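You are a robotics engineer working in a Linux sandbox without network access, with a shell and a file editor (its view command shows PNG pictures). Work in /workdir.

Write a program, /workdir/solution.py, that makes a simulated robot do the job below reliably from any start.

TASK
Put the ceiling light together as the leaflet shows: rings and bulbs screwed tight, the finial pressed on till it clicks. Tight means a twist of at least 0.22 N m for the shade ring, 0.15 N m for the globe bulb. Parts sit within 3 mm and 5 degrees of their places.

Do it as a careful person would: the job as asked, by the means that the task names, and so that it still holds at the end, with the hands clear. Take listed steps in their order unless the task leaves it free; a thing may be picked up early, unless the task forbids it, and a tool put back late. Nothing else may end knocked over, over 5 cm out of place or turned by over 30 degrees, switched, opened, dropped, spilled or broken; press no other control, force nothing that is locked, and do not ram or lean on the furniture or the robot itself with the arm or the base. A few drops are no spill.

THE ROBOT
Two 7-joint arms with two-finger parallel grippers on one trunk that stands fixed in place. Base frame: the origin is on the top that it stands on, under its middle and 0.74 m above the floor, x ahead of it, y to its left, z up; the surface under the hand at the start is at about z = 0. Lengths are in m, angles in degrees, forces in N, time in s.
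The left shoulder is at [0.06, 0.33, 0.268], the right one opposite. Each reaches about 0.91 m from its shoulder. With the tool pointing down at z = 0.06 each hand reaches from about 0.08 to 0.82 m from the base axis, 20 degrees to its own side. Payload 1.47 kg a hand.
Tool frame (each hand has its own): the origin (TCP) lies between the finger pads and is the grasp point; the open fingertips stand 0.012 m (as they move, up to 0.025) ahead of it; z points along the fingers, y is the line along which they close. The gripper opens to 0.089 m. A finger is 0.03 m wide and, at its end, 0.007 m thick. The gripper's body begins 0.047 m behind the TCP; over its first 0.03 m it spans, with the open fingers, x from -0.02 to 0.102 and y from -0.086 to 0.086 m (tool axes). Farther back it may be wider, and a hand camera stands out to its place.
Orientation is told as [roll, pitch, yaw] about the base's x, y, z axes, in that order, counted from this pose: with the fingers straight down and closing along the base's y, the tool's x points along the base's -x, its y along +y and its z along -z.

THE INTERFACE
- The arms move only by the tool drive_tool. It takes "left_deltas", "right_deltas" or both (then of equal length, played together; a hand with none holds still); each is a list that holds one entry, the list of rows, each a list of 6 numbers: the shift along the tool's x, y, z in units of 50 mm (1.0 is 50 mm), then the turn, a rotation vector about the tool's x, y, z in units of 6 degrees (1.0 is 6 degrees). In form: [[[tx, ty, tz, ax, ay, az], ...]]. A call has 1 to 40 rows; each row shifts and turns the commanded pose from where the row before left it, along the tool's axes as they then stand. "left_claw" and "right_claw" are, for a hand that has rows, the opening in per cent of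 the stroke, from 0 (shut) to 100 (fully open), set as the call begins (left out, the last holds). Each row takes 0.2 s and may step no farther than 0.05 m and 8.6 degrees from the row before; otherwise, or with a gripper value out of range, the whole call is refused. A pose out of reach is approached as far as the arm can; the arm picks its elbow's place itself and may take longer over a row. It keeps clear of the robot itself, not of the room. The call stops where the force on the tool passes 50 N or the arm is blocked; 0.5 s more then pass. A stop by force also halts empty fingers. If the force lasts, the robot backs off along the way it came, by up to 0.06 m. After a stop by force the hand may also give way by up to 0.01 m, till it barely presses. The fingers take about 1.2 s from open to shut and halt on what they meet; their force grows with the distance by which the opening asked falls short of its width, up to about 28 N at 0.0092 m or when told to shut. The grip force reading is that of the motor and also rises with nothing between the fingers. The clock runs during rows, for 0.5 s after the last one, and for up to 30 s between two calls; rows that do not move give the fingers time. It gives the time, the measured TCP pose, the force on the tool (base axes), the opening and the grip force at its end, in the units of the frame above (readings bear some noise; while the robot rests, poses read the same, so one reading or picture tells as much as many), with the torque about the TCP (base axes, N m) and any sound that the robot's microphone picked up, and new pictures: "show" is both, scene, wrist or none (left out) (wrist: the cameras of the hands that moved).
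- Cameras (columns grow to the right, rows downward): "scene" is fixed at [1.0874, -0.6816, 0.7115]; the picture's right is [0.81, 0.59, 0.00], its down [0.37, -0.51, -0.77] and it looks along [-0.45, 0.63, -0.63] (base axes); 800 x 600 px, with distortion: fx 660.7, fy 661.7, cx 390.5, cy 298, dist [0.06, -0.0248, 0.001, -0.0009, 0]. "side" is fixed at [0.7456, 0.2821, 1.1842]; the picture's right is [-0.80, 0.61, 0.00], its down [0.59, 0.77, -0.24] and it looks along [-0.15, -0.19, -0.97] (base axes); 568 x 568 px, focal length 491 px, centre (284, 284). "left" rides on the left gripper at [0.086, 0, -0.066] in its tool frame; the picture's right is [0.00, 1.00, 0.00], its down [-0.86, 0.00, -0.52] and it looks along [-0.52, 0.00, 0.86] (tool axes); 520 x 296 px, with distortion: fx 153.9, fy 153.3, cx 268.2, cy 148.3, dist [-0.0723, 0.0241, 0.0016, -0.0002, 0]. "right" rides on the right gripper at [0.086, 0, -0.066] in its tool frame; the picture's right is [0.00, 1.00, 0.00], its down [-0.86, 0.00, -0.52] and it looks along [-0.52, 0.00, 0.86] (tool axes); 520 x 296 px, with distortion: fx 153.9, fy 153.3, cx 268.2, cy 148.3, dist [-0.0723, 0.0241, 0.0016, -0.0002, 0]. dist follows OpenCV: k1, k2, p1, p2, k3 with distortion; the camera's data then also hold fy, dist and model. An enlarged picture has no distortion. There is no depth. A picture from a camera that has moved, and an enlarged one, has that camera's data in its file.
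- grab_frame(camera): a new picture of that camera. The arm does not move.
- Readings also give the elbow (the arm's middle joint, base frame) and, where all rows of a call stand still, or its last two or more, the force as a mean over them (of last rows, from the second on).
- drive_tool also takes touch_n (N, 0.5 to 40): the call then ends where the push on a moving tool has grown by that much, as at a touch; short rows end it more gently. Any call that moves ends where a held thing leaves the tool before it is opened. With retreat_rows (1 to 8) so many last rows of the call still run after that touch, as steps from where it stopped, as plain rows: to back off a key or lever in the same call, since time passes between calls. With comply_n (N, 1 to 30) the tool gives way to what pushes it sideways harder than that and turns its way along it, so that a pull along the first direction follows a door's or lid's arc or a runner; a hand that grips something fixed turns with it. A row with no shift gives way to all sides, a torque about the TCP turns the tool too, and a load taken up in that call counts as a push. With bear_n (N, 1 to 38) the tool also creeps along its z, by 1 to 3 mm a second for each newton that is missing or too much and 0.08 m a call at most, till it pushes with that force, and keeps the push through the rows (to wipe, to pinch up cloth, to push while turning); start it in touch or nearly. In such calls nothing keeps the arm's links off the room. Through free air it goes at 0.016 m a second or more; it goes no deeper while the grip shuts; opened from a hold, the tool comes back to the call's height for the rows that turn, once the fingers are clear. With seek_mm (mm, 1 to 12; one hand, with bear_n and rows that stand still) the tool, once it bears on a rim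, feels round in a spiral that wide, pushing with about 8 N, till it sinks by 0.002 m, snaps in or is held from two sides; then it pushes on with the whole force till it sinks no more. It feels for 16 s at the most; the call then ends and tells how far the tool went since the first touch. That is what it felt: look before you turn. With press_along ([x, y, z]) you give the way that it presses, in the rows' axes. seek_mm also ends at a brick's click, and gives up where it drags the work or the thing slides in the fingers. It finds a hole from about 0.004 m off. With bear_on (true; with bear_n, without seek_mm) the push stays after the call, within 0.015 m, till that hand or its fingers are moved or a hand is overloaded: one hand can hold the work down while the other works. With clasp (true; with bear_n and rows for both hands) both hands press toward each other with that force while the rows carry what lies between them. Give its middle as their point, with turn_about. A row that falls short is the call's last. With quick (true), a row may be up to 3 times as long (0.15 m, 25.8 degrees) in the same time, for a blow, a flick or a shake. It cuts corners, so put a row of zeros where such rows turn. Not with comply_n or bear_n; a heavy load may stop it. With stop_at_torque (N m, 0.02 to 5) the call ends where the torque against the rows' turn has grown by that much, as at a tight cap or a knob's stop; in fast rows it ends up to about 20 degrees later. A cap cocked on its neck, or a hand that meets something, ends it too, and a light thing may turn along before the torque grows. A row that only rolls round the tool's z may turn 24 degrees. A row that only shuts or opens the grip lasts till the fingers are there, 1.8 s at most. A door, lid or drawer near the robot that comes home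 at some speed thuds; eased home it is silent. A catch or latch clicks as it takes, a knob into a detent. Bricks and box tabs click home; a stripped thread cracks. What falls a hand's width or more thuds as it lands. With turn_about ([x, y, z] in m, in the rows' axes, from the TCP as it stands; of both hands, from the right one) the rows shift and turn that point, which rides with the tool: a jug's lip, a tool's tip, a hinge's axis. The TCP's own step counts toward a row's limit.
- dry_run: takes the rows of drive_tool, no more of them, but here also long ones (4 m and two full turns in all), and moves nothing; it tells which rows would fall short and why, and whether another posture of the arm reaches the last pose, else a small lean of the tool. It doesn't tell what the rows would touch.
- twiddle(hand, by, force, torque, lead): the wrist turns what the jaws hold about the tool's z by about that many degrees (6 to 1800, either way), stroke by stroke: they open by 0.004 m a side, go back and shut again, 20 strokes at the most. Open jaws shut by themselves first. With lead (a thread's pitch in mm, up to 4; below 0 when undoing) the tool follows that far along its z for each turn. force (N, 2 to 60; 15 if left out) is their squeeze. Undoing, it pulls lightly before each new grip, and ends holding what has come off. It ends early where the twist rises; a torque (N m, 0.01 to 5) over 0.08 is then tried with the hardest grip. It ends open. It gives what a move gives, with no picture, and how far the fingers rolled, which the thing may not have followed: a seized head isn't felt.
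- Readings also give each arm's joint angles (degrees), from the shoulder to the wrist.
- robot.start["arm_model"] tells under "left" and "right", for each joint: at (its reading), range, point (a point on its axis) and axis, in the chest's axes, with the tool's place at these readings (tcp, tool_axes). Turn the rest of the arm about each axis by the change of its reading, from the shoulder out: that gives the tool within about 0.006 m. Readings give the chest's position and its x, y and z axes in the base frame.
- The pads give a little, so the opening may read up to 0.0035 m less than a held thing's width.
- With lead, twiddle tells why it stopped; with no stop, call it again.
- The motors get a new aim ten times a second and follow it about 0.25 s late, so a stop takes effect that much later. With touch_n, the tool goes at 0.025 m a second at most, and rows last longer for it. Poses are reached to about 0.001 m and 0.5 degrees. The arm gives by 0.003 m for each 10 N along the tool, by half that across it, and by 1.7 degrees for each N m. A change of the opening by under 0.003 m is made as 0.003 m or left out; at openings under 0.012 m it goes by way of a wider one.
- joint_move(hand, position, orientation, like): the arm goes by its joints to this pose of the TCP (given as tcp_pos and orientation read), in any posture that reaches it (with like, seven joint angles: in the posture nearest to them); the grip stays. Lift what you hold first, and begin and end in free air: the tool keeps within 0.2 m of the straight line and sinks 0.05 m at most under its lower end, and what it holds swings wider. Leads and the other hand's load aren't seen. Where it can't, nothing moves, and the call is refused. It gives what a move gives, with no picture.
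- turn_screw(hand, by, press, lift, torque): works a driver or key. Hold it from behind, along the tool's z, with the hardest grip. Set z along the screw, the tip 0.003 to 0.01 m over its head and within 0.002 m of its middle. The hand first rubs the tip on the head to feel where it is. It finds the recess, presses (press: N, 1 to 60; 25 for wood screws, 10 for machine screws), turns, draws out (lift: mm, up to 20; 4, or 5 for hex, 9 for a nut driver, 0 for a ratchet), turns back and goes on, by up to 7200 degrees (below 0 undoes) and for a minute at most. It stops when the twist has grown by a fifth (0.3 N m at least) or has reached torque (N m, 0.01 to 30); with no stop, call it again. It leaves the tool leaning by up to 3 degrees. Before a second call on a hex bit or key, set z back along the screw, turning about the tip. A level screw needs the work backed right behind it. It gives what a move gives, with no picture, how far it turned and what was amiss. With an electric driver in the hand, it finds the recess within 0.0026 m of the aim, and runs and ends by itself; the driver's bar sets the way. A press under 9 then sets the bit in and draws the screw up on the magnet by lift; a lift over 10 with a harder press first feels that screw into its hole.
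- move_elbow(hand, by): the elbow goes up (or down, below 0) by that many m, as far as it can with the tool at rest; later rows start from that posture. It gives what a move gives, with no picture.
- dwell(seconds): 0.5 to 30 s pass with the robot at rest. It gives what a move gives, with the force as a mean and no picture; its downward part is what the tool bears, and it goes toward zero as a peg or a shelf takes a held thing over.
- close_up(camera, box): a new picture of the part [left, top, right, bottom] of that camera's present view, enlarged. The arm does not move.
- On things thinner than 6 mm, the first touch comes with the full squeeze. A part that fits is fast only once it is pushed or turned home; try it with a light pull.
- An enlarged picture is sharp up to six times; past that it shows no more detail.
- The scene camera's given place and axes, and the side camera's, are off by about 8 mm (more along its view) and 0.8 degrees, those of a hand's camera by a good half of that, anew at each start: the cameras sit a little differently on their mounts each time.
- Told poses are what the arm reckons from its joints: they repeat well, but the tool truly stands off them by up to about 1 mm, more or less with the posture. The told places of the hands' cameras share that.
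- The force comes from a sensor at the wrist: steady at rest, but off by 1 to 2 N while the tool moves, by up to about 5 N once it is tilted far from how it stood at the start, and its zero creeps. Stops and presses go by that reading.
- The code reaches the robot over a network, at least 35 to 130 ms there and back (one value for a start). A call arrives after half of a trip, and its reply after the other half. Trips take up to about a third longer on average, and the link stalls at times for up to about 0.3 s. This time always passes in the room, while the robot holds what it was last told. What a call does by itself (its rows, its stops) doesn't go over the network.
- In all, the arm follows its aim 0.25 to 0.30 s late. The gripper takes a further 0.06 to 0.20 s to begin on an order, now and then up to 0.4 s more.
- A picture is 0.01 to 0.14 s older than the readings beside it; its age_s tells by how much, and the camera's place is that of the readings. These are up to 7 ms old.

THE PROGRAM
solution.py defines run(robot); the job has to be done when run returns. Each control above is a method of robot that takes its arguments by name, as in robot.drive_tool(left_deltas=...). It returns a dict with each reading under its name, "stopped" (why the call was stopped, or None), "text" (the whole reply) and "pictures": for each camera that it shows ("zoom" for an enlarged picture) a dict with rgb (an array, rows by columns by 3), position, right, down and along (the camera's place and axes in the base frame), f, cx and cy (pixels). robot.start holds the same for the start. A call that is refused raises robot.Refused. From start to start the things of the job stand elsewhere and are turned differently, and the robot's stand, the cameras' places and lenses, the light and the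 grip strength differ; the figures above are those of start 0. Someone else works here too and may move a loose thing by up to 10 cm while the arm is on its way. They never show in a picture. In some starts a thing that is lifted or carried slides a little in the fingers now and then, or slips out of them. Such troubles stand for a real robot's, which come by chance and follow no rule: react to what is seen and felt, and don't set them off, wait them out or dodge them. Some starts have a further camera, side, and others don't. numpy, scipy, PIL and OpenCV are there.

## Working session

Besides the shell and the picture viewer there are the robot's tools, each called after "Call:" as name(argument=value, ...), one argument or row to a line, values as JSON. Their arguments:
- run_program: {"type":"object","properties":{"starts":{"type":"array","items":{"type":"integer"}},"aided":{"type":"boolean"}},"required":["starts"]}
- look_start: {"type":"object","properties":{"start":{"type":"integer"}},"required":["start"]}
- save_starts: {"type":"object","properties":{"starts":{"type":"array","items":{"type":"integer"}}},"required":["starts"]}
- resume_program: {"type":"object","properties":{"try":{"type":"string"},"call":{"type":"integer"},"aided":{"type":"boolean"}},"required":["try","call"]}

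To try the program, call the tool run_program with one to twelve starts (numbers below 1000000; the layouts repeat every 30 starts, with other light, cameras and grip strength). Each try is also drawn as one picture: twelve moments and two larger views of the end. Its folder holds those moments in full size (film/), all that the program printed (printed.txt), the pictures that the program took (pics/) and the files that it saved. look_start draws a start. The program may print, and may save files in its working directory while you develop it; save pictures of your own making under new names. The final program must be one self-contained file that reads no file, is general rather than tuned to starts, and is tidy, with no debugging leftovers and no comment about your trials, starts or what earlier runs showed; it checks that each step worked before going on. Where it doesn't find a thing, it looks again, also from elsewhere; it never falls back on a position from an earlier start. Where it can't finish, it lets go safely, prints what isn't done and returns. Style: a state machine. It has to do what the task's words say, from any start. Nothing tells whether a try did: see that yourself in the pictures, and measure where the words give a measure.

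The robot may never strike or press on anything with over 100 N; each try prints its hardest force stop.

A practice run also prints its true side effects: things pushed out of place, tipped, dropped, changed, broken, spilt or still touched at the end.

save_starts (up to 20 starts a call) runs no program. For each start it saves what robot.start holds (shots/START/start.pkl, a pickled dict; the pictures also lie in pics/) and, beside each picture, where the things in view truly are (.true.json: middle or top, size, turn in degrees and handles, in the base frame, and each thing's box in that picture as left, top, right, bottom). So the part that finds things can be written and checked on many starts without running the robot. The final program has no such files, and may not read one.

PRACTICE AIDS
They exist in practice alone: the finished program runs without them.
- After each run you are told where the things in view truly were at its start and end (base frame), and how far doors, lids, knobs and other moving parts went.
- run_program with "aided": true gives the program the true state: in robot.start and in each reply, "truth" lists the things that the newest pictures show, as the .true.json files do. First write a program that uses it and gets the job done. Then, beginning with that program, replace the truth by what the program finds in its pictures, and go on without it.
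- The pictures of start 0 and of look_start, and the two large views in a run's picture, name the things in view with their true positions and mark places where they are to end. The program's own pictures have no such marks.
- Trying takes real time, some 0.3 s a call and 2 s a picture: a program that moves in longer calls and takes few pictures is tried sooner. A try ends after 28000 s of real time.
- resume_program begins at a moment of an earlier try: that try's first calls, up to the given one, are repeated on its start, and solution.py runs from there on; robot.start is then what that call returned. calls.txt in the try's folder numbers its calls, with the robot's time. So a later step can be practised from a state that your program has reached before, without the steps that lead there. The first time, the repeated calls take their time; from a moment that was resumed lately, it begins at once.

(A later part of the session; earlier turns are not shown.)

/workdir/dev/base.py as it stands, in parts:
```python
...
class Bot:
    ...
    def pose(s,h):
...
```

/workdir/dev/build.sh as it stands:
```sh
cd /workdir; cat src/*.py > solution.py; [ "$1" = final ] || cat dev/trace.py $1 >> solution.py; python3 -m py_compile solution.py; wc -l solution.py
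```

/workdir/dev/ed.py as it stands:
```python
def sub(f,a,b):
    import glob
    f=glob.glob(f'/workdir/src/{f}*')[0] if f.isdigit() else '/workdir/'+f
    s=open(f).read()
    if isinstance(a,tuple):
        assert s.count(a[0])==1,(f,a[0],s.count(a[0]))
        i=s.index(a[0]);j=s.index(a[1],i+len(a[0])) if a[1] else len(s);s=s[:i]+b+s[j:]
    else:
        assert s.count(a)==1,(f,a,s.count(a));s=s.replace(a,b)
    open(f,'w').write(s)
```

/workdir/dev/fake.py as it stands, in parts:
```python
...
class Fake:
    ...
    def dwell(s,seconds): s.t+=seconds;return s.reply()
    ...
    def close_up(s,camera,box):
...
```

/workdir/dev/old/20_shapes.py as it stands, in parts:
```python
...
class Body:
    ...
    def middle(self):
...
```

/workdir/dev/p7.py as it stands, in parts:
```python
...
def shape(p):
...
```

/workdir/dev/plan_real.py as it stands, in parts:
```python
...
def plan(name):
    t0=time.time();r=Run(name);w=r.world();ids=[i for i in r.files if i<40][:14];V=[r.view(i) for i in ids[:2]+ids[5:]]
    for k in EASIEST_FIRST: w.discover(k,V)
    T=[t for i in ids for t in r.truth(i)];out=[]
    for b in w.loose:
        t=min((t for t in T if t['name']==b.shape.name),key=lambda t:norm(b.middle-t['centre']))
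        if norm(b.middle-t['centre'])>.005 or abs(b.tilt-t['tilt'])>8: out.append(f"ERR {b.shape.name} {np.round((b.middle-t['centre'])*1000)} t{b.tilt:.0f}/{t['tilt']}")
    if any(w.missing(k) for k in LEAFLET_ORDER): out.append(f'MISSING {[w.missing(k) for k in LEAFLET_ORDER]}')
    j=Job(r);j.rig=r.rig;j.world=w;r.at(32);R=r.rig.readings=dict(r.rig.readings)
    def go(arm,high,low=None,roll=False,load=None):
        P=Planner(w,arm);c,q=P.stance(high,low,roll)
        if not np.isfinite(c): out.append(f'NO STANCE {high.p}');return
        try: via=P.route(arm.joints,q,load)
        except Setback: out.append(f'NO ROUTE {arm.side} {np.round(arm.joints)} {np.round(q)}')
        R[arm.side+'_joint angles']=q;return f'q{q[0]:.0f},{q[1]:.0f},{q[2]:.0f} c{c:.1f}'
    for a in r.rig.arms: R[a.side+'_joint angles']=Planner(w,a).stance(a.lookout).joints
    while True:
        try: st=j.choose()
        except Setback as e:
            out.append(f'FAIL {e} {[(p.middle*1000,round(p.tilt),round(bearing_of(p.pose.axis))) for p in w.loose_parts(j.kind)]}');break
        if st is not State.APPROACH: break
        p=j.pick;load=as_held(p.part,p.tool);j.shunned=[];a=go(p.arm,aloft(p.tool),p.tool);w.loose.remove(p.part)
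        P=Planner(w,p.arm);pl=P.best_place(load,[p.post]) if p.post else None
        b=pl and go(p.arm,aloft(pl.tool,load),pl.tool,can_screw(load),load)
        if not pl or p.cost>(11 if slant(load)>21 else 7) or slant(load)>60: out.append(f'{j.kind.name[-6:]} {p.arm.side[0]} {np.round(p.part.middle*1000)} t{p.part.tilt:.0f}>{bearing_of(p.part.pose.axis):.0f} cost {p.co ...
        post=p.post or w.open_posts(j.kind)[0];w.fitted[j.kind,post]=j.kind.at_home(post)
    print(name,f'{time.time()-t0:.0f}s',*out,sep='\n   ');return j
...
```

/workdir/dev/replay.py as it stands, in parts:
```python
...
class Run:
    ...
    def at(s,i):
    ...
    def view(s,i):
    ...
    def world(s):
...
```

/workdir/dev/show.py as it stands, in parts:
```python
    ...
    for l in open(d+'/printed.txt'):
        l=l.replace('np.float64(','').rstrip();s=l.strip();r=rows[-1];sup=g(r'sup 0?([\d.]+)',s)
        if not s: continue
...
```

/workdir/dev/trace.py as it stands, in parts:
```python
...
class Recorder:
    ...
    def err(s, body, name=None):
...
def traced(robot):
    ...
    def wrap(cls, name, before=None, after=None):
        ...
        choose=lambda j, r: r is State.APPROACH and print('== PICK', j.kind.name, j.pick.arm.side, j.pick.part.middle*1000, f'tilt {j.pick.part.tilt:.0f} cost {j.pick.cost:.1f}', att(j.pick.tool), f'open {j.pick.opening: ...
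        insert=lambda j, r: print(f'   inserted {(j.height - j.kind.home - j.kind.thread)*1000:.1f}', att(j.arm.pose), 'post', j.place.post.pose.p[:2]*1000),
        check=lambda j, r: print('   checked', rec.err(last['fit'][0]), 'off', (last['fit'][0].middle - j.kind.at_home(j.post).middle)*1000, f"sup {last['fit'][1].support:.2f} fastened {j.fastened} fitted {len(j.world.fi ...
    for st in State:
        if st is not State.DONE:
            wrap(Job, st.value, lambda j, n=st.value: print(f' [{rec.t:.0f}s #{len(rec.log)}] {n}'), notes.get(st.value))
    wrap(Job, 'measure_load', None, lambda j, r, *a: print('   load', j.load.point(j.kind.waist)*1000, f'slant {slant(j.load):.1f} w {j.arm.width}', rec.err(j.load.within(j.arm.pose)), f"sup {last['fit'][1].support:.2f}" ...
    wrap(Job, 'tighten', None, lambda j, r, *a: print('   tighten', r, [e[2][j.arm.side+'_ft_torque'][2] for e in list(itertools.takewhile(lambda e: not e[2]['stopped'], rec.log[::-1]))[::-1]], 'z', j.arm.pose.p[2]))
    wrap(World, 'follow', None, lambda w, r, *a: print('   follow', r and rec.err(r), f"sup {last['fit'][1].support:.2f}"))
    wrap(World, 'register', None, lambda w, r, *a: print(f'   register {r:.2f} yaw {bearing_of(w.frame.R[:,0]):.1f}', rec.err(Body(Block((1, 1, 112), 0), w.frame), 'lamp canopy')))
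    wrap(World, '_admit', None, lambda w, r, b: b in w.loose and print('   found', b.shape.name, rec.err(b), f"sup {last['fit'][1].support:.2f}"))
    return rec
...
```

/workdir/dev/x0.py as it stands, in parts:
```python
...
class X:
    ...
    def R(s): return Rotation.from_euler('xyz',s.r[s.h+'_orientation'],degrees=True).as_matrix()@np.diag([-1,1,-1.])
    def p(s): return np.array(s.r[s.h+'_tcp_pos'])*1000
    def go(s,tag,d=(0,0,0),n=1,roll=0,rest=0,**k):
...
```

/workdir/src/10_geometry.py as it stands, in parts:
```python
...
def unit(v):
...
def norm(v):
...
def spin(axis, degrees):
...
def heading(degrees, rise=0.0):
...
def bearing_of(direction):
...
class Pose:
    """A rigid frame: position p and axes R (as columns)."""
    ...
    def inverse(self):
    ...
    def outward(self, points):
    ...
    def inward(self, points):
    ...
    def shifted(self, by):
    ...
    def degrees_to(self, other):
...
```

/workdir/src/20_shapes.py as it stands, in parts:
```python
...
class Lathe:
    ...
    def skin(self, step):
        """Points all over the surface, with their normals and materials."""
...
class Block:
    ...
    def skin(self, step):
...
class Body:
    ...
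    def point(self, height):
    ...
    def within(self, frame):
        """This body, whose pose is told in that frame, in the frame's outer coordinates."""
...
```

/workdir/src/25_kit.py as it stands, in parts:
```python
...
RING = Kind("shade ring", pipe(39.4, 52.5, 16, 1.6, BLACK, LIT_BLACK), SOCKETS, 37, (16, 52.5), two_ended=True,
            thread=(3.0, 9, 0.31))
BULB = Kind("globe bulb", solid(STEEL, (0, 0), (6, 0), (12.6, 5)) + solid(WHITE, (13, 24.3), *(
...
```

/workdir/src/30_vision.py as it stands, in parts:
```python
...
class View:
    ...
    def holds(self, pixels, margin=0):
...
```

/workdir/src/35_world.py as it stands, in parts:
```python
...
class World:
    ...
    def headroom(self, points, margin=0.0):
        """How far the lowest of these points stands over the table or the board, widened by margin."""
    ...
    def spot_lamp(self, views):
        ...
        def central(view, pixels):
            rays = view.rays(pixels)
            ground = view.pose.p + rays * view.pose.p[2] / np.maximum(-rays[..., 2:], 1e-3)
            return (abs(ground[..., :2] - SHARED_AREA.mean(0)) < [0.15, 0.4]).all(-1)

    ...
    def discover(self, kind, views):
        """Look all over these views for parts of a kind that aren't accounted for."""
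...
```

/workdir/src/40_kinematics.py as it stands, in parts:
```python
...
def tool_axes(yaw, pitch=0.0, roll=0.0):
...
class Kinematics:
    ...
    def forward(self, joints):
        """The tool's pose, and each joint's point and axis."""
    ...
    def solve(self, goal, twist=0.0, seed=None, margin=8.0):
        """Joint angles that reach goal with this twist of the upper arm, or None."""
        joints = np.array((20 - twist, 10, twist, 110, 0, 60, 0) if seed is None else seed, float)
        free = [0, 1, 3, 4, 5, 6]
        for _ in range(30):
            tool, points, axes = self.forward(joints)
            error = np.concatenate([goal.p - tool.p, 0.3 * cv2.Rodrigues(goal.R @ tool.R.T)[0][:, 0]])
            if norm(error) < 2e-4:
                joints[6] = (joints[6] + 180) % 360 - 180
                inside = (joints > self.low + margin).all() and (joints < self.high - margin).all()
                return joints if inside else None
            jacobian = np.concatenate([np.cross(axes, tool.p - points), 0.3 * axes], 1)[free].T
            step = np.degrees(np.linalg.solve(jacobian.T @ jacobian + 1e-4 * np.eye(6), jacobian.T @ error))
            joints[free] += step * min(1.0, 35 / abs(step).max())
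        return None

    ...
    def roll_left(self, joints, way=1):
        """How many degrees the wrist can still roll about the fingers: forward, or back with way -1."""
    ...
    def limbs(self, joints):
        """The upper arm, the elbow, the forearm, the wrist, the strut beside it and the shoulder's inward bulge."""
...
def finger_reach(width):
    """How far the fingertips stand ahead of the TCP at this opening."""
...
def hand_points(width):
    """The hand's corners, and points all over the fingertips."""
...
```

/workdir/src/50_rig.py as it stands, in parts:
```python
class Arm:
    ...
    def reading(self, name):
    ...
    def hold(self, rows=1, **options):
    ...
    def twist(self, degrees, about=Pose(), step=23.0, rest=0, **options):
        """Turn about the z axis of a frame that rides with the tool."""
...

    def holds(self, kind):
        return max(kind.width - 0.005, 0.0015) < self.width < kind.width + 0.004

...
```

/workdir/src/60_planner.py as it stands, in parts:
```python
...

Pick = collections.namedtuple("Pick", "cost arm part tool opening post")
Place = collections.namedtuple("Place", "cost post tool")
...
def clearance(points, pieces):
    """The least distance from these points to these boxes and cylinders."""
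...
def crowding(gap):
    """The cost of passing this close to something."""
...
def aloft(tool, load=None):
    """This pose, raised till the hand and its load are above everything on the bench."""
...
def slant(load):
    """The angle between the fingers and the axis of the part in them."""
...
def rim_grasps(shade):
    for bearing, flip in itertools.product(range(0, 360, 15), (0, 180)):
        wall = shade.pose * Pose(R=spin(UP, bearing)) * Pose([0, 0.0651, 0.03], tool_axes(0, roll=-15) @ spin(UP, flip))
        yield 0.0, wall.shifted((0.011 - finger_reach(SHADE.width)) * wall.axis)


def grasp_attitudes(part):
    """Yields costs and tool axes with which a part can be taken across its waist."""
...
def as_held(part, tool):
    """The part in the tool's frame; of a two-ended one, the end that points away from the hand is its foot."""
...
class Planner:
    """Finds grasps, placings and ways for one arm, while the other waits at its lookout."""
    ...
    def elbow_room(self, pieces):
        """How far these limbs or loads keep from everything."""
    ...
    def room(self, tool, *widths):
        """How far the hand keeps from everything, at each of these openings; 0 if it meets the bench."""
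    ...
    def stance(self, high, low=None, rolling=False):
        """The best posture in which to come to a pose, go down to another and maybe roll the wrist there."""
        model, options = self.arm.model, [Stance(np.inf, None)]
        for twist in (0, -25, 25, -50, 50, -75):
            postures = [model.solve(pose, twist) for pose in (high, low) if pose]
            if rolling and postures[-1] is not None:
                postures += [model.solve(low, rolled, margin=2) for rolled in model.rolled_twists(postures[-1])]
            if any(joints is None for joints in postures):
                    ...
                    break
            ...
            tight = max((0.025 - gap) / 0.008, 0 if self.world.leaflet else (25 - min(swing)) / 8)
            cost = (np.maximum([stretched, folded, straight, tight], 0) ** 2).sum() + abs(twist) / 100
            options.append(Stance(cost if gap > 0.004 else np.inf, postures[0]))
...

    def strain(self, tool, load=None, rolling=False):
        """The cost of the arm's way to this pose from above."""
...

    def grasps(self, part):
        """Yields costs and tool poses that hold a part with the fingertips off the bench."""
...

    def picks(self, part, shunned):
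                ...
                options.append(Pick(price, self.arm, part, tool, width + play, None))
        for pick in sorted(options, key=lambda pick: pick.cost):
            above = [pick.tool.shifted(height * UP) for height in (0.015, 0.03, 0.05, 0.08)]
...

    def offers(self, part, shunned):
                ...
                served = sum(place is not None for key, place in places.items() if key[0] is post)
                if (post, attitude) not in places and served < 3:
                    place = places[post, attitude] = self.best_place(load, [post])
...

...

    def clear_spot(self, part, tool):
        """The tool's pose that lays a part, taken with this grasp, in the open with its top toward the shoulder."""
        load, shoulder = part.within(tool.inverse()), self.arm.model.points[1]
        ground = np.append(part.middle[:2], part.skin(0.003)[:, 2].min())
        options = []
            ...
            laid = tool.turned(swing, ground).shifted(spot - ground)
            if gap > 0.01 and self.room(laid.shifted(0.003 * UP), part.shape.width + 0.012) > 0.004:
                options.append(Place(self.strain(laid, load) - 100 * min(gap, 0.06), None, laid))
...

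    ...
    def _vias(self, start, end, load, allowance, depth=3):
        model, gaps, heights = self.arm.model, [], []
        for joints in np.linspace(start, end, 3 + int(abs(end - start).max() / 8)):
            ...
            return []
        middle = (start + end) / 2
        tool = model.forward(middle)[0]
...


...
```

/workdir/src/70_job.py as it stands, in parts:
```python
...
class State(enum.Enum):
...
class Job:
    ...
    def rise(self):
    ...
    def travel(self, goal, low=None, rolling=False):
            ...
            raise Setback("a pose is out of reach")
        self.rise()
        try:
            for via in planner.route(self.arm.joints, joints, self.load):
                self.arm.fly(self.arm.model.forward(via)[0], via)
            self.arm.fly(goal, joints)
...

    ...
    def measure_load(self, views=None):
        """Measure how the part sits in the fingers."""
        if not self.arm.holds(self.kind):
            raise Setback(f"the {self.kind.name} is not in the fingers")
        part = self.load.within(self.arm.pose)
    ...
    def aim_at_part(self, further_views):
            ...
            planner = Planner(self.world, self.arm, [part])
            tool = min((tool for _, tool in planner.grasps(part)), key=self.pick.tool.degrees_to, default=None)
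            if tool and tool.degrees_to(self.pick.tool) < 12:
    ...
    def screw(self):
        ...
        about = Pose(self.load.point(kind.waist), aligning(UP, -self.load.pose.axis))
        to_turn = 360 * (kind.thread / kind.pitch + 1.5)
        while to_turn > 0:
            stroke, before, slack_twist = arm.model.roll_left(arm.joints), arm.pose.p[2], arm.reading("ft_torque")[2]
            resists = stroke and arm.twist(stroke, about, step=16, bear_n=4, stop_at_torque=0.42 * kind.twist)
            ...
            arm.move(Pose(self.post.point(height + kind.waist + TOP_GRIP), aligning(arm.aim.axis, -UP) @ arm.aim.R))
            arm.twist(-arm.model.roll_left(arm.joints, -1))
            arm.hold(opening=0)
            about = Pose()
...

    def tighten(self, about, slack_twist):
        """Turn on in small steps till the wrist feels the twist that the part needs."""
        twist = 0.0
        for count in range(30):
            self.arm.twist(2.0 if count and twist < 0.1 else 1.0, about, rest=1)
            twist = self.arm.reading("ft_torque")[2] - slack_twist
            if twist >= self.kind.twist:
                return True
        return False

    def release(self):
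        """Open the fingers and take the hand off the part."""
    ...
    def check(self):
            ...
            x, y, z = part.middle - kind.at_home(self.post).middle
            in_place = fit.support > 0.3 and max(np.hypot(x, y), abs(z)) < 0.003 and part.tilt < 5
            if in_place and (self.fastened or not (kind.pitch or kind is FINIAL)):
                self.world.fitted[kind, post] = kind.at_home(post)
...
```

Call:
resume_program(
  try="021_start10",
  call=384,
)

```text
start 10: the program ran to its end; ended at 789 s after 196 calls; force stops 0; side effects: cl ring0 is still touched; picture: runs/022_start10/film.png
truly, at the start (base frame, m): socket sleeve middle [0.701, -0.198, 0.029], turned 164.0 degrees; enamel shade middle [0.643, -0.401, 0.028], turned 169.0 degrees; socket sleeve middle [0.617, -0.167, 0.029], turned -112.0 degrees; enamel shade middle [0.427, -0.387, 0.028], turned 68.0 degrees; socket sleeve middle [0.542, -0.166, 0.029], turned 88.0 degrees; enamel shade middle [0.447, 0.393, 0.028], turned 87.0 degrees; stem tube middle [0.425, -0.185, 0.053], turned 90.0 degrees; shade ring middle [0.595, 0.325, 0.02], turned 90.0 degrees; shade ring middle [0.583, 0.482, 0.016], turned 149.0 degrees; shade ring middle [0.68, 0.325, 0.02], turned 90.0 degrees; globe bulb middle [0.665, 0.235, 0.05], turned 90.0 degrees; globe bulb middle [0.53, 0.245, 0.031], turned -3.0 degrees; globe bulb middle [0.36, 0.217, 0.027], turned 175.0 degrees; finial middle [0.714, 0.448, 0.023], turned -8.0 degrees; light leaflet middle [0.233, 0.043, 0.133], turned 90.0 degrees; drop cloth middle [0.222, 0.59, 0.025], its own corners [[0.142, 0.687, 0.007], [0.19, 0.593, 0.001], [0.141, 0.512, 0.04], [0.304, 0.586, 0.003]], 16% lying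 open
truly, at the end (base frame, m): socket sleeve middle [0.456, 0.032, 0.049], turned -153.0 degrees; enamel shade middle [0.457, 0.032, 0.081], turned -86.0 degrees; socket sleeve middle [0.599, 0.109, 0.049], turned -144.0 degrees; enamel shade middle [0.595, -0.052, 0.082], turned 20.0 degrees; socket sleeve middle [0.595, -0.053, 0.049], turned 117.0 degrees; enamel shade middle [0.599, 0.109, 0.081], turned 87.0 degrees; stem tube middle [0.55, 0.03, 0.073], turned 102.0 degrees; shade ring middle [0.456, 0.032, 0.077], turned -100.0 degrees; shade ring middle [0.599, 0.11, 0.077], turned 139.0 degrees; shade ring middle [0.68, 0.325, 0.02], turned 90.0 degrees; globe bulb middle [0.665, 0.235, 0.05], turned 90.0 degrees; globe bulb middle [0.531, 0.246, 0.031], turned -3.0 degrees; globe bulb middle [0.36, 0.221, 0.027], turned 157.0 degrees; finial middle [0.55, 0.03, 0.131], turned 44.0 degrees; lamp canopy middle [0.55, 0.03, 0.068], turned 88.0 degrees; lamp work board middle [0.555, 0.03, 0.015], turned 90.0 degrees
0.6 121.5 [0.06, 0.05, 0.04, 0.04, 0.01, 0.03, 0.02] 0.04 []
0.6 121.2 [0.23, 0.24, 0.21, 0.22, 0.24, 0.01, 0.21] 0.19 []
0.6 120.8 [0.3, 0.12, 0.31, 0.02, -0.05, 0.33, 0.1] 0.16 []
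0.6 120.2 [0.42, 0.21, 0.0, 0.39, -0.1, -0.11, 0.23] 0.15 []
0.6 119.6 [-0.05, 0.41, -0.12, -0.09, 0.17, 0.3, -0.12] 0.07 []
0.6 119.0 [-0.01, 0.45, 0.13, -0.21, -0.03, 0.25, 0.32] 0.13 []
0.6 118.5 [0.47, 0.29, 0.28, 0.08, 0.01, 0.37, -0.08] 0.2 []
0.6 117.7 [0.2, 0.32, 0.07, 0.32, 0.42, -0.05, -0.17] 0.16 []
0.6 117.3 [-0.04, 0.14, 0.0, 0.46, -0.08, 0.34, -0.14] 0.1 []
0.6 116.6 [0.69, 0.1, 0.03, 0.4, 0.48, 0.41, 0.35] 0.35 []
0.6 116.3 [0.06, 0.15, 0.46, 0.43, -0.06, -0.07, 0.46] 0.2 []
0.6 115.6 [0.6, 0.6, 0.53, 0.44, 0.24, 0.4, 0.25] 0.44 []
0.6 115.0 [0.28, 0.38, 0.1, 0.39, 0.29, -0.03, 0.47] 0.27 []
0.6 114.4 [0.68, 0.17, 0.54, 0.1, 0.45, 0.43, 0.09] 0.35 []
back
-0.8 114.7 [-0.44, 0.07, -0.39, -0.26, 0.14, -0.2, -0.3] -0.2 []
-0.8 115.5 [-0.61, -0.51, -0.39, -0.35, -0.45, -0.39, -0.21] -0.42 []
-0.8 116.3 [-0.37, -0.3, -0.4, -0.17, -0.01, 0.14, -0.04] -0.16 []
-0.8 116.9 [-0.38, -0.46, 0.04, -0.22, -0.33, 0.14, -0.31] -0.22 []
-0.8 117.8 [-0.56, -0.06, 0.06, -0.18, -0.21, -0.31, -0.21] -0.21 []
-0.8 118.7 [-0.34, -0.24, -0.3, -0.09, -0.2, -0.21, 0.0] -0.2 []
-0.8 119.6 [-0.36, -0.25, -0.18, 0.02, -0.14, -0.1, 0.08] -0.13 []
-0.8 120.0 [-0.11, -0.09, -0.17, -0.21, -0.13, -0.02, 0.03] -0.1 []
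-0.8 121.0 [-0.32, -0.22, -0.12, -0.1, -0.1, -0.04, -0.07] -0.14 []
-0.8 121.9 [-0.23, -0.15, -0.11, -0.09, -0.03, -0.06, -0.05] -0.1 []
-0.8 122.8 [-0.15, -0.11, -0.09, -0.07, -0.03, -0.05, -0.02] -0.07 []
-0.8 123.4 [-0.17, -0.15, -0.1, -0.07, -0.07, -0.03, -0.05] -0.09 []
-0.8 124.5 [-0.15, -0.1, -0.09, -0.04, -0.07, -0.04, -0.05] -0.08 []
-0.8 124.9 [-0.15, -0.09, -0.07, -0.03, -0.02, -0.02, -0.01] -0.06 []
```

```bash
cd /workdir; cp dev/x0.py solution.py && cat >> solution.py <<'E'
def run(robot):
    x=X(robot,'left')
    def truth():
        T=robot.close_up(camera='scene',box=[200,200,560,420])['truth']
        ring=min((t for t in T if t['name']=='shade ring'),key=lambda t:t['centre'][0]);can=[t['yaw'] for t in T if 'canopy' in t['name']]
        return ring['yaw'],can,[t['yaw'] for t in T if t['name']=='finial']
    def step(d,n=8):
        x.go('',roll=d,rest=1);T=[x.r['left_ft_torque'][2]];H=[l for l in x.r['text'].split('\n') if l.startswith('heard')]
        for _ in range(n):
            x.r=robot.dwell(seconds=0.5);T.append(x.r['left_ft_torque'][2]);H+=[l for l in x.r['text'].split('\n') if l.startswith('heard')]
        print(x.r['left_orientation'][2],'first',T[0],'min',min(T),'max',max(T),'mean',round(np.mean(T),2),truth(),*H)
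        return np.mean(T)
    for i in range(22):
        if step(1)>0.7: break
    print('back')
    for i in range(14): step(-1.5,4)
E
```

```text
(no output)
```

Call:
resume_program(
  try="021_start10",
  call=384,
  aided=true,
)

```text
start 10: the program ran to its end; ended at 867 s after 304 calls; force stops 0; side effects: cl ring0 is still touched; picture: runs/023_start10/film.png
truly, at the start (base frame, m): socket sleeve middle [0.701, -0.198, 0.029], turned 164.0 degrees; enamel shade middle [0.643, -0.401, 0.028], turned 169.0 degrees; socket sleeve middle [0.617, -0.167, 0.029], turned -112.0 degrees; enamel shade middle [0.427, -0.387, 0.028], turned 68.0 degrees; socket sleeve middle [0.542, -0.166, 0.029], turned 88.0 degrees; enamel shade middle [0.447, 0.393, 0.028], turned 87.0 degrees; stem tube middle [0.425, -0.185, 0.053], turned 90.0 degrees; shade ring middle [0.595, 0.325, 0.02], turned 90.0 degrees; shade ring middle [0.583, 0.482, 0.016], turned 149.0 degrees; shade ring middle [0.68, 0.325, 0.02], turned 90.0 degrees; globe bulb middle [0.665, 0.235, 0.05], turned 90.0 degrees; globe bulb middle [0.53, 0.245, 0.031], turned -3.0 degrees; globe bulb middle [0.36, 0.217, 0.027], turned 175.0 degrees; finial middle [0.714, 0.448, 0.023], turned -8.0 degrees; light leaflet middle [0.233, 0.043, 0.133], turned 90.0 degrees; drop cloth middle [0.222, 0.59, 0.025], its own corners [[0.142, 0.687, 0.007], [0.19, 0.593, 0.001], [0.141, 0.512, 0.04], [0.304, 0.586, 0.003]], 16% lying open
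truly, at the end (base frame, m): socket sleeve middle [0.456, 0.032, 0.049], turned -156.0 degrees; enamel shade middle [0.456, 0.033, 0.081], turned -91.0 degrees; socket sleeve middle [0.599, 0.11, 0.049], turned -144.0 degrees; enamel shade middle [0.594, -0.052, 0.082], turned 19.0 degrees; socket sleeve middle [0.595, -0.052, 0.049], turned 117.0 degrees; enamel shade middle [0.598, 0.11, 0.081], turned 87.0 degrees; stem tube middle [0.55, 0.03, 0.073], turned 102.0 degrees; shade ring middle [0.455, 0.033, 0.077], turned -106.0 degrees; shade ring middle [0.599, 0.11, 0.077], turned 139.0 degrees; shade ring middle [0.68, 0.324, 0.02], turned 90.0 degrees; globe bulb middle [0.665, 0.234, 0.05], turned 90.0 degrees; globe bulb middle [0.531, 0.246, 0.031], turned -3.0 degrees; globe bulb middle [0.36, 0.221, 0.026], turned 154.0 degrees; finial middle [0.549, 0.03, 0.131], turned 44.0 degrees; lamp canopy middle [0.549, 0.03, 0.068], turned 88.0 degrees; lamp work board middle [0.555, 0.029, 0.015], turned 90.0 degrees
0])
120.6 first 0.48 min -0.06 max 0.48 mean 0.19 (-105.0, [89.0], [45.0])
119.7 first 0.36 min -0.1 max 0.39 mean 0.24 (-106.0, [89.0], [45.0])
118.5 first 0.3 min -0.2 max 0.37 mean 0.1 (-107.0, [89.0], [45.0])
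117.7 first 0.36 min -0.11 max 0.47 mean 0.14 (-108.0, [89.0], [45.0])
116.8 first 0.73 min 0.12 max 0.73 mean 0.36 (-108.0, [89.0], [45.0])
115.6 first 0.79 min 0.01 max 0.79 mean 0.41 (-109.0, [88.0], [44.0])
114.9 first 0.72 min 0.06 max 0.72 mean 0.37 (-110.0, [88.0], [44.0])
113.8 first 0.44 min 0.04 max 0.63 mean 0.39 (-111.0, [88.0], [44.0])
112.8 first 0.68 min 0.1 max 0.79 mean 0.44 (-112.0, [88.0], [44.0])
111.9 first 0.67 min 0.13 max 0.67 mean 0.38 (-112.0, [87.0], [43.0])
111.0 first 0.75 min 0.41 max 0.76 mean 0.57 (-113.0, [87.0], [43.0])
110.1 first 0.49 min 0.15 max 0.61 mean 0.36 (-114.0, [87.0], [43.0])
109.0 first 0.96 min 0.21 max 0.96 mean 0.55 (-114.0, [87.0], [43.0])
108.2 first 0.67 min 0.15 max 0.7 mean 0.46 (-115.0, [87.0], [43.0])
107.2 first 0.66 min 0.16 max 0.86 mean 0.56 (-115.0, [87.0], [43.0])
106.0 first 0.83 min 0.18 max 0.83 mean 0.58 (-116.0, [87.0], [43.0])
105.2 first 0.62 min 0.27 max 0.74 mean 0.52 (-116.0, [87.0], [43.0])
104.2 first 0.84 min 0.16 max 0.84 mean 0.47 (-117.0, [86.0], [42.0])
103.1 first 0.77 min 0.18 max 0.81 mean 0.43 (-117.0, [86.0], [42.0])
102.3 first 0.64 min 0.18 max 0.64 mean 0.42 (-118.0, [86.0], [42.0])
100.9 first 0.72 min 0.26 max 0.72 mean 0.49 (-118.0, [86.0], [42.0])
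back
102.1 first -0.35 min -0.35 max 0.14 mean -0.07 (-118.0, [86.0], [42.0])
103.4 first -0.02 min -0.05 max 0.14 mean 0.05 (-118.0, [86.0], [42.0])
105.3 first -0.22 min -0.22 max 0.42 mean -0.04 (-118.0, [86.0], [42.0])
106.4 first -0.14 min -0.22 max 0.23 mean 0.0 (-118.0, [86.0], [42.0])
107.7 first -0.36 min -0.36 max 0.04 mean -0.2 (-117.0, [86.0], [42.0])
108.8 first -0.46 min -0.63 max -0.08 mean -0.35 (-117.0, [87.0], [43.0])
110.4 first -0.52 min -0.62 max 0.04 mean -0.36 (-115.0, [88.0], [44.0])
111.9 first -0.95 min -0.95 max -0.17 mean -0.54 (-114.0, [88.0], [44.0])
113.1 first -0.89 min -0.89 max -0.25 mean -0.45 (-114.0, [88.0], [44.0])
114.3 first -1.05 min -1.05 max -0.56 mean -0.78 (-113.0, [88.0], [44.0])
116.3 first -0.76 min -0.76 max -0.19 mean -0.38 (-111.0, [88.0], [44.0])
117.8 first -0.82 min -0.82 max -0.2 mean -0.54 (-110.0, [88.0], [44.0])
119.4 first -0.69 min -0.69 max -0.2 mean -0.43 (-108.0, [88.0], [44.0])
121.3 first -0.36 min -0.36 max 0.07 mean -0.18 (-106.0, [88.0], [44.0])
```

```bash
cd /workdir && export OMP_NUM_THREADS=1 && python - <<'E'
exec(open('dev/ed.py').read())
sub('70',('    def tighten(self','    def release'),'''    def tighten(self, about, slack_twist):
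        """Turn on degree by degree till the twist at the wrist, which chatters, averages what the part needs."""
        felt = collections.deque(np.zeros(5), maxlen=5)
        for _ in range(45):
            self.arm.twist(1.0, about, rest=1)
            felt.append(self.arm.reading("ft_torque")[2] - slack_twist)
            if np.mean(felt) >= self.kind.twist:
                return True
        return False

''')
sub('70','''        to_turn = 360 * (kind.thread / kind.pitch + 1.5)
''','''        to_turn, slack_twist = 360 * (kind.thread / kind.pitch + 1.5), arm.reading("ft_torque")[2]
''')
sub('70','''stroke, before, slack_twist = arm.model.roll_left(arm.joints), arm.pose.p[2], arm.reading("ft_torque")[2]''','''stroke, before = arm.model.roll_left(arm.joints), arm.pose.p[2]''')
sub('70','''            arm.twist(-arm.model.roll_left(arm.joints, -1))
''','''            arm.twist(-arm.model.roll_left(arm.joints, -1), rest=1)
            slack_twist = arm.reading("ft_torque")[2]
''')
sub('25','thread=(3.0, 9, 0.31)','thread=(3.0, 9, 0.4)')
sub('70','''            in_place = fit.support > 0.3 and max(np.hypot(x, y), abs(z)) < 0.003 and part.tilt < 5
''','''            # A click or a twist has told more than a picture can.
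            doubt = 0.005 if self.fastened else 0.003
            in_place = fit.support > 0.3 and max(np.hypot(x, y), abs(z)) < doubt and part.tilt < 5
''')
s=open('dev/trace.py').read()
s=s.replace("    wrap(World, 'follow', None, lambda w, r, *a: print('   follow', r and rec.err(r), f\"sup {last['fit'][1].support:.2f}\"))","    wrap(World, 'measure', None, lambda w, r, *a: last.update(fit=r))\n    wrap(World, 'follow', None, lambda w, r, *a: print('   follow', r and rec.err(r), f\"sup {last['fit'][1].support:.2f}\"))")
open('dev/trace.py','w').write(s)
E
sh dev/build.sh; cat tmp/prA.txt tmp/prB.txt | cut -c1-150; pgrep -f plan_real
```

```text
1851 solution.py
021_start6
   56s
   sleeve r [724. -83.  29.] t0>164 cost 7.7 l20>15 room 25 q21,34,0 c0.0 -> l20>30 q40,31,0 c0.0
   FAIL no finial lies so that it can be taken [(array([720.67, 399.65,  23.24]), 93, 14)]
021_start17
   152s
   finial l [676. 466.  23.] t93>105 cost 7.5 l10>-75 room 25 q1,36,-25 c0.2 -> l83>-89 q6,22,0 c0.0
   FAIL no globe bulb lies so that it can be taken [(array([355.62, 279.1 ,  19.26]), 78, -89)]
021_start10
   183s
   finial l [715. 449.  23.] t93>-87 cost 9.3 l30>93 room 25 q15,45,-25 c2.1 -> l63>-90 q10,14,0 c0.0
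   e bulb l [530. 245.  31.] t78>-130 cost 11.5 l50>32 room 7 q26,-10,0 c0.0 -> l32>-66 q30,18,0 c0.0
021_start4
   206s
   finial l [688. 374.  23.] t93>-57 cost 11.2 l10>123 room 7 q-27,49,50 c2.4 -> l83>-75 q10,14,0 c0.0
   e bulb l [486. 264.  31.] t78>118 cost 11.1 l50>-80 room 14 q8,-4,-25 c0.2 -> l32>-4 q40,17,0 c0.0
021_start12
   271s
   e bulb r [353. 203.  31.] t78>152 cost 11.5 l30>-28 room 10 q74,33,0 c0.0 -> l48>60 q18,-3,0 c0.0
021_start19
   219s
   e bulb l [611. 349.  31.] t78>27 cost 10.9 l0>0 room 14 q38,28,-50 c0.5 -> l78>59 q67,24,0 c0.0
   e bulb l [565. 283.  31.] t78>87 cost 15.0 l50>-63 room 9 q34,5,-50 c0.5 -> l38>-84 q25,8,0 c0.0
021_start18
   203s
   e bulb l [499. 272.  31.] t78>-52 cost 12.1 l38>166 room 8 q28,35,-25 c0.2 -> l50>-103 q16,2,0 c0.0
021_start13
   216s
   sleeve r [715. -77.  29.] t0>132 cost 7.8 l20>-30 room 25 q26,40,0 c0.0 -> l20>15 q48,52,0 c0.0
   finial l [679. 558.  23.] t93>-137 cost 10.5 l20>43 room 10 q3,26,-25 c2.3 -> l73>-75 q-3,4,0 c0.0
   e ring l [680. 427.  20.] t0>-66 cost 7.6 l0>0 room 17 q9,35,-25 c2.4 -> l0>-96 q46,30,-25 c0.3
021_start15
   194s
   e bulb l [553. 177.  31.] t78>82 cost 11.9 l50>-134 room 8 q-1,39,0 c0.0 -> l42>-5 q55,-12,0 c0.0
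   e bulb r [273. 337.  19.] t78>-142 cost 13.4 l20>56 room 25 q55,33,25 c0.2 -> l59>84 q5,8,0 c0.0
021_start16
   164s
020_start0
   254s
   e ring l [570. 421.  20.] t0>97 cost 7.3 l0>0 room 25 q13,12,-25 c0.3 -> l0>-38 q50,43,-25 c1.2
   e bulb r [431. 211.  31.] t78>158 cost 11.4 l50>-4 room 12 q70,29,0 c0.0 -> l32>125 q15,36,0 c0.0
   e bulb l [499. 268.  31.] t78>-61 cost 12.5 l30>166 room 4 q30,26,-25 c0.2 -> l59>-55 q14,3,0 c0.0
020_start1
   155s
020_start5
   198s
   e bulb l [635. 273.  31.] t78>-154 cost 11.4 l22>-36 room 9 q3,7,0 c0.7 -> l69>-100 q-2,29,0 c0.0
020_start7
   178s
   finial l [714. 423.  23.] t93>-143 cost 9.4 l30>37 room 5 q-5,21,0 c0.5 -> l63>-90 q11,14,0 c0.0
020_start8
   173s
   e bulb l [525. 221.  31.] t78>126 cost 11.3 l50>-36 room 13 q11,-16,0 c0.4 -> l32>-75 q29,19,0 c0.0
020_start9
   164s
   finial l [682. 332.  23.] t93>-26 cost 10.9 l0>0 room 6 q18,34,-25 c0.5 -> l93>-75 q15,18,0 c0.0
   e ring l [679. 274.  20.] t0>-45 cost 7.3 l0>0 room 14 q23,34,-25 c0.2 -> l0>-105 q49,54,-25 c1.5
015_start2
   205s
   ERR finial [2. 3. 1.] t113/93
   sleeve r [ 712. -167.   29.] t0>-127 cost 9.0 l20>-0 room 25 q36,29,-25 c1.1 -> l20>30 q40,31,0 c0.2
   finial l [726. 413.  24.] t113>112 cost 8.3 l50>-68 room 25 q-23,41,0 c0.0 -> l63>-87 q11,16,0 c0.0
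   e bulb r [436. 210.  31.] t78>154 cost 12.4 l34>-2 room 9 q66,28,0 c0.0 -> l48>58 q23,7,0 c0.0
015_start3
   154s
   e bulb l [605. 255.  31.] t78>117 cost 11.7 l38>-100 room 9 q-9,23,0 c0.0 -> l50>-1 q41,16,0 c0.0
021_start11
   140s
   sleeve l [724.  76.  29.] t0>-174 cost 8.2 l20>45 room 6 q27,48,0 c0.0 -> l20>15 q26,12,0 c0.0
   finial l [723. 127.  23.] t93>-158 cost 8.0 l0>0 room 11 q17,53,0 c0.1 -> l93>46 q59,39,0 c0.0
   e bulb l [481. 270.  31.] t78>152 cost 12.1 l38>-65 room 8 q-9,-16,0 c0.0 -> l50>0 q42,16,0 c0.0
021_start14
   174s
   e bulb l [619. 212.  31.] t78>-70 cost 13.3 l18>-162 room 4 q10,38,0 c0.0 -> l78>-110 q-3,39,0 c0.0
```

```bash
cd /workdir && export OMP_NUM_THREADS=1 && cat > tmp/r6.py <<'E'
exec(open('/workdir/dev/replay.py').read());cv2.setNumThreads(1)
r=Run('021_start6');w=r.world();r.at(32)
arm=r.rig.arms[0];P=Planner(w,arm);m=arm.model
S=np.unique(w.leaflet[0].skin(1.0).round(5),axis=0);S=S[S[:,2]>.15];c=S[np.argmax(S[:,1]+.1*S[:,2])];print(c*1000)
for lean in (0,20,40):
  lo=Pose([.72,.4,.03],tool_axes(14,lean));hi=aloft(lo)
  for tw in (75,50,25,0,-25):
    out=[]
    for p in (hi,lo):
        q=m.solve(p,tw)
        if q is None: out.append(None);continue
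        _,Q,A=m.forward(q);al=unit(Q[2]-Q[1]);inw=-A[1];fw=np.cross(al,inw);d=c-Q[1]
        out.append((q[:4].round(0),(np.array([d@al,d@inw,d@fw])*1000).round(),[int(1000*clearance(P.sparse,[l])) for l in m.limbs(q)[5:]]))
    print(lean,tw,*out)
E
python tmp/r6.py | sed 's/array//g'
```

```text
[118.19 244.18 263.31]
0 75 (([-38.,  63.,  75.,  58.]), ([ -9., 103.,   1.]), [10, 11, 54, 0, 18]) (([-43.,  79.,  75.,  69.]), ([-17., 102.,   2.]), [9, 13, 62, 0, 26])
0 50 (([-32.,  52.,  50.,  60.]), ([  1., 104.,   7.]), [11, 11, 45, 0, 9]) (([-36.,  64.,  50.,  70.]), ([ -4., 104.,   3.]), [11, 11, 50, 0, 14])
0 25 (([-20.,  45.,  25.,  61.]), ([ 14., 101.,  21.]), [9, 9, 33, 0, 0]) (([-22.,  55.,  25.,  72.]), ([ 15., 102.,  16.]), [10, 10, 32, 0, 0])
0 0 None None
0 -25 None None
20 75 None None
20 50 None None
20 25 None None
20 0 None None
20 -25 None None
40 75 None None
40 50 None None
40 25 None None
40 0 None None
40 -25 None None
```

```bash
cd /workdir && export OMP_NUM_THREADS=1 && cat > tmp/r17.py <<'E'
exec(open('/workdir/dev/replay.py').read());cv2.setNumThreads(1)
r=Run('021_start17');w=r.world();ids=[i for i in r.files if i<40][:14];V=[r.view(i) for i in ids[:2]+ids[5:]]
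for k in (BULB,): w.discover(k,V)
r.at(32);b=min(w.loose,key=lambda b:b.middle[0]);w.loose=[b];print(b.point(BULB.waist)*1000,w.leaflet[0].pose.p*1000,w.board.p*1000)
out=[]
P=[Planner(w,a,[b]) for a in r.rig.arms];reach=finger_reach(BULB.width)
for skew,lean,roll,flip,dep in itertools.product((0,-18,18,-36,36),range(-60,61,20),range(-27,28,9),(0,180),(.007,.005)):
    axes=spin(b.pose.axis,roll)@tool_axes(bearing_of(b.pose.axis)+skew,lean)@spin(UP,flip)
    waist=b.point(BULB.waist);tool=Pose(waist-(reach-dep)*axes[:,2],axes)
    tool=tool.shifted(max(0.002-w.headroom(tool.outward(hand_points(BULB.width)),0.002),0)*UP)
    x,_,z=tool.inward(waist);bite=min(.015-abs(x),reach-z)
    if bite>.004:
        g=[P[0].room(tool,BULB.width,BULB.width+p)*1000 for p in (.005,.01)]
        if g[0]>0.5: out.append((round(g[0],1),round(g[1],1),skew,lean,roll,flip,round(bite*1000,1),[round(p.strain(tool),1) for p in P]))
print(len(out));print(*sorted(out)[::-1][:25],sep='\n')
E
python tmp/r17.py | sed 's/np.float64//g'
```

```text
[440.28 273.95  34.49] [335.57 110.18   2.  ] [555.61  29.78   0.  ]
414
(23.8, 0.0, 36, 40, -27, 0, (4.0), [inf, inf])
(23.6, 22.8, 36, 60, -18, 0, (4.6), [inf, inf])
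(22.6, 22.6, 36, 40, -18, 0, (4.3), [inf, inf])
(22.5, 22.5, 36, 20, -27, 180, (4.1), [(2.3), inf])
(22.5, 22.5, 36, 20, -27, 0, (4.1), [inf, inf])
(21.9, 21.9, 36, 60, -9, 0, (5.0), [inf, inf])
(21.5, 21.5, 36, 40, -18, 0, (5.5), [inf, inf])
(20.8, 20.8, 36, 60, 0, 0, (5.0), [(0.5), inf])
(20.0, 20.0, 36, 60, -9, 0, (7.0), [inf, inf])
(19.5, 19.5, 36, 40, -9, 180, (5.0), [(0.1), inf])
(19.5, 19.5, 36, 40, -9, 0, (5.0), [(0.5), inf])
(19.4, 19.4, 36, 60, 9, 0, (5.0), [(0.5), inf])
(18.8, 18.8, 36, 60, 0, 0, (7.0), [(0.5), inf])
(18.2, 18.2, 36, 60, 18, 0, (4.5), [(0.5), inf])
(18.0, 0.0, 18, 60, -27, 0, (4.5), [inf, inf])
(17.9, 17.9, 36, 20, -18, 180, (5.0), [(0.3), inf])
(17.9, 17.9, 36, 20, -18, 0, (5.0), [(0.6), inf])
(17.5, 17.5, 36, 40, -9, 180, (7.0), [(0.1), inf])
(17.5, 17.5, 36, 40, -9, 0, (7.0), [(0.5), inf])
(17.4, 17.4, 36, 60, 9, 0, (7.0), [(0.5), inf])
(17.1, 17.1, 18, 40, -18, 180, (5.0), [(0.1), inf])
(17.1, 17.1, 18, 40, -18, 0, (5.0), [inf, inf])
(16.9, 16.9, 36, 60, 18, 0, (5.7), [(0.5), inf])
(16.9, 16.9, 36, 40, 0, 180, (5.0), [(0.1), inf])
(16.9, 16.9, 36, 40, 0, 0, (5.0), [(0.5), inf])
```

```bash
cd /workdir && export OMP_NUM_THREADS=1 && sed -i 's/for k in (BULB,): w.discover/for k in EASIEST_FIRST[:2]: w.discover/; s/b=min(w.loose,/b=min(w.loose_parts(BULB),/; s/\[:25\]/[:18]/' tmp/r17.py && python tmp/r17.py | sed 's/np.float64//g'
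```

```text
[355.8  263.94  22.48] [335.57 110.18   2.  ] [555.61  29.78   0.  ]
0
```

```bash
cd /workdir && export OMP_NUM_THREADS=1 && python - <<'E'
exec(open('dev/ed.py').read())
sub('60','"cost arm part tool opening post")','"cost arm part tool width opening post")')
sub('60','''        yield 0.0, wall.shifted((0.011 - finger_reach(SHADE.width)) * wall.axis)
''','''        yield 0.0, wall.shifted((0.011 - finger_reach(SHADE.width)) * wall.axis), SHADE.width
''')
sub('60','for twist in (0, -25, 25, -50, 50, -75):','for twist in (0, -25, 25, -50, -155, -130):')
sub('60','abs(twist) / 100','abs(twist) / 60')
sub('40','(20 - twist, 10, twist, 110, 0, 60, 0)','(20 - twist, 10 - abs(twist) / 9, twist, 110, 0, 60, 0)')
sub('60',('    def grasps(self, part)','        for pick in sorted(options, key'),'''    def off_bench(self, tool, width):
        """This pose, raised as far as the fingertips need."""
        return tool.shifted(max(0.002 - self.world.headroom(tool.outward(hand_points(width)), 0.002), 0) * UP)

    def waist_grasps(self, part):
        width, reach = part.shape.width, finger_reach(part.shape.width)
        depths = ((0, TOP_GRIP),) if part.tilt < 35 else ((0, reach - 0.014), (1.5, reach - 0.007))
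        for (cost, axes), (extra, ahead) in itertools.product(grasp_attitudes(part), depths):
            load = as_held(part, Pose(R=axes))
            waist = axes @ load.point(part.shape.waist)
            tool = self.off_bench(Pose(waist - ahead * axes[:, 2], axes), width)
            x, _, z = tool.inward(waist)
            bite = min(0.015 - abs(x), reach - z)
            if bite > 0.004:
                yield cost + extra + (slant(load) / 45) ** 2 + (max(0.008 - bite, 0) / 0.003) ** 2, tool, width

    def end_grasps(self, part):
        """A lying part that is hemmed in at its sides can be lifted out by its ends."""
        bearing = bearing_of(part.pose.axis)
        along = (part.skin(0.003) - part.middle) @ heading(bearing)
        middle, width = part.middle + (along.min() + along.max()) / 2 * heading(bearing), round(np.ptp(along), 3)
        for yaw in bearing + np.array([-90, 90]):
            tool = self.off_bench(Pose(middle, tool_axes(yaw)), width)
            if part.tilt > 35 and tool.p[2] - finger_reach(width) < part.pose.p[2]:
                yield 25.0, tool, width

    def grasps(self, part):
        """The costs, the tool poses and the widths of the grasps that hold a part."""
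        return list(rim_grasps(part)) if part.shape is SHADE else [*self.waist_grasps(part), *self.end_grasps(part)]

    def picks(self, part, shunned):
        """Yields the ways to pick up a part, roughly the best first."""
        options = []
        for cost, tool, width in self.grasps(part):
            tries = sum(norm(tool.p - tried.p) < 0.015 and tool.degrees_to(tried) < 25 for tried in shunned)
            for play, extra in ((0.01, 1.2), (0.02, 0)):
                price = cost + 5 * tries + extra + crowding(self.room(tool, width, width + play))
                if not np.isfinite(price) or tries > 2 or width + play > FULL_OPENING:
                    break
                options.append(Pick(price, self.arm, part, tool, width, width + play, None))
''')
sub('60','''                if (post, attitude) not in places and served < 3:''','''                if (post, attitude) not in places and served < 3 and pick.width == part.shape.width:''')
sub('60',('    def clear_spot(self','        ground = '),'''    def clear_spot(self, part, tool):
        """The tool's pose that lays the held part, taken with this grasp, in the open with its top toward the robot."""
        load, shoulder = part.within(tool.inverse()), self.arm.model.points[1]
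''')
sub('60','part.shape.width + 0.012) > 0.004','self.arm.width + 0.012) > 0.004')
sub('60',('        model, gaps, heights = self.arm.model, [], []','        middle = (start'),'''        model, postures = self.arm.model, np.linspace(start, end, 3 + int(abs(end - start).max() / 8))
        tools = [model.forward(joints)[0] for joints in postures]
        gaps = [min(self.room(tool, self.arm.width), self.elbow_room(model.limbs(joints)) + allowance,
                    self.elbow_room([load.within(tool)]) if load else 1.0) for joints, tool in zip(postures, tools)]
        track = np.array([tool.p for tool in tools])
        heights, bow = track[:, 2], np.linalg.norm(track - np.linspace(track[0], track[-1], len(track)), axis=1).max()
        if min(gaps) >= min(0.015, gaps[0], gaps[-1]) and min(heights) > min(heights[[0, -1]]) - 0.035 and bow < 0.18:
            return []
''')
sub('50','''    def holds(self, kind):
        return max(kind.width - 0.005, 0.0015) < self.width < kind.width + 0.004''','''    def holds(self, thing):
        return max(thing.width - 0.005, 0.0015) < self.width < thing.width + 0.004''')
sub('70','for _, tool in planner.grasps(part)','for _, tool, _ in planner.grasps(part)')
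sub('70','''        if not self.arm.holds(self.kind):
            self.arm.hold(opening=self.pick.opening)''','''        if not self.arm.holds(self.pick):
            self.arm.hold(opening=self.pick.opening)''')
sub('70','''        self.rise()
        return State.CARRY

    def set_aside''','''        self.rise()
        return State.CARRY if self.pick.post else State.SET_ASIDE

    def set_aside''')
s=open('dev/plan_real.py').read()
s=s.replace("R[arm.side+'_joint angles']=q;return f'q{q[0]:.0f},{q[1]:.0f},{q[2]:.0f} c{c:.1f}'","R[arm.side+'_joint angles']=q\n        if abs(q[2])>100: out.append(f'flip {np.round(q)} vias {len(via)}')\n        return f'q{q[0]:.0f},{q[1]:.0f},{q[2]:.0f} c{c:.1f}'").replace("        try: via=P","        via=[]\n        try: via=P")
s=s.replace("        post=p.post or","        if not p.post:\n            R[p.arm.side+'_grip_width']=p.width;sp=P.clear_spot(p.part,p.tool);out.append(f'ASIDE {sp and sp.tool.p}')\n            if sp: w.loose.append(p.part.within(p.tool.inverse()).within(sp.tool));continue\n        post=p.post or")
open('dev/plan_real.py','w').write(s)
E
sh dev/build.sh; (python dev/plan_real.py 021_start6 > tmp/pr6.txt 2>&1 & python dev/plan_real.py 021_start17 > tmp/pr17.txt 2>&1; wait); cat tmp/pr6.txt tmp/pr17.txt | cut -c1-200 | tail -30
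```

```text
1863 solution.py
021_start6
   232s
   sleeve r [724. -83.  29.] t0>164 cost 7.7 l20>15 room 25 q21,34,0 c0.0 -> l20>30 q40,31,0 c0.0
   flip [ 160.  -46. -155.   59.  -18.   79.   16.] vias 0
   finial l [721. 400.  23.] t93>14 cost 11.3 l0>0 room 25 q160,-46,-155 c2.6 -> l93>44 q79,41,-25 c1.0
   flip [ 143.  -18. -155.  101.   -8.   62.   51.] vias 0
   e ring l [590. 468.  20.] t0>176 cost 8.0 l0>0 room 25 q143,-18,-155 c2.6 -> l0>-124 q84,10,-50 c0.8
   flip [ 162.  -34. -155.   79.  -14.   70.   54.] vias 0
   e ring l [681. 325.  20.] t0>-40 cost 7.8 l0>0 room 22 q162,-34,-155 c2.6 -> l0>-10 q61,31,-50 c1.5
   flip [ 158.  -16. -155.  105.   -7.   61.   66.] vias 1
   e ring l [596. 325.  20.] t0>-139 cost 13.3 l0>0 room 19 q158,-16,-155 c2.6 -> l0>-95 q62,50,-50 c5.8
   flip [ 154.  -39. -130.   81.  -30.   74.   86.] vias 0
021_start17
   148s
   finial l [676. 466.  23.] t93>105 cost 7.7 l10>-75 room 25 q1,36,-25 c0.4 -> l83>-89 q6,22,0 c0.0
   e bulb l [356. 279.  19.] t78>-89 cost 31.4 l0>0 room 0 q10,-32,0 c1.2 -> None None
   ASIDE [0.66 0.39 0.03]
   e bulb l [656. 390.  31.] t78>-174 cost 10.5 l10>6 room 25 q-6,16,0 c0.0 -> l68>45 q56,46,0 c0.0
```

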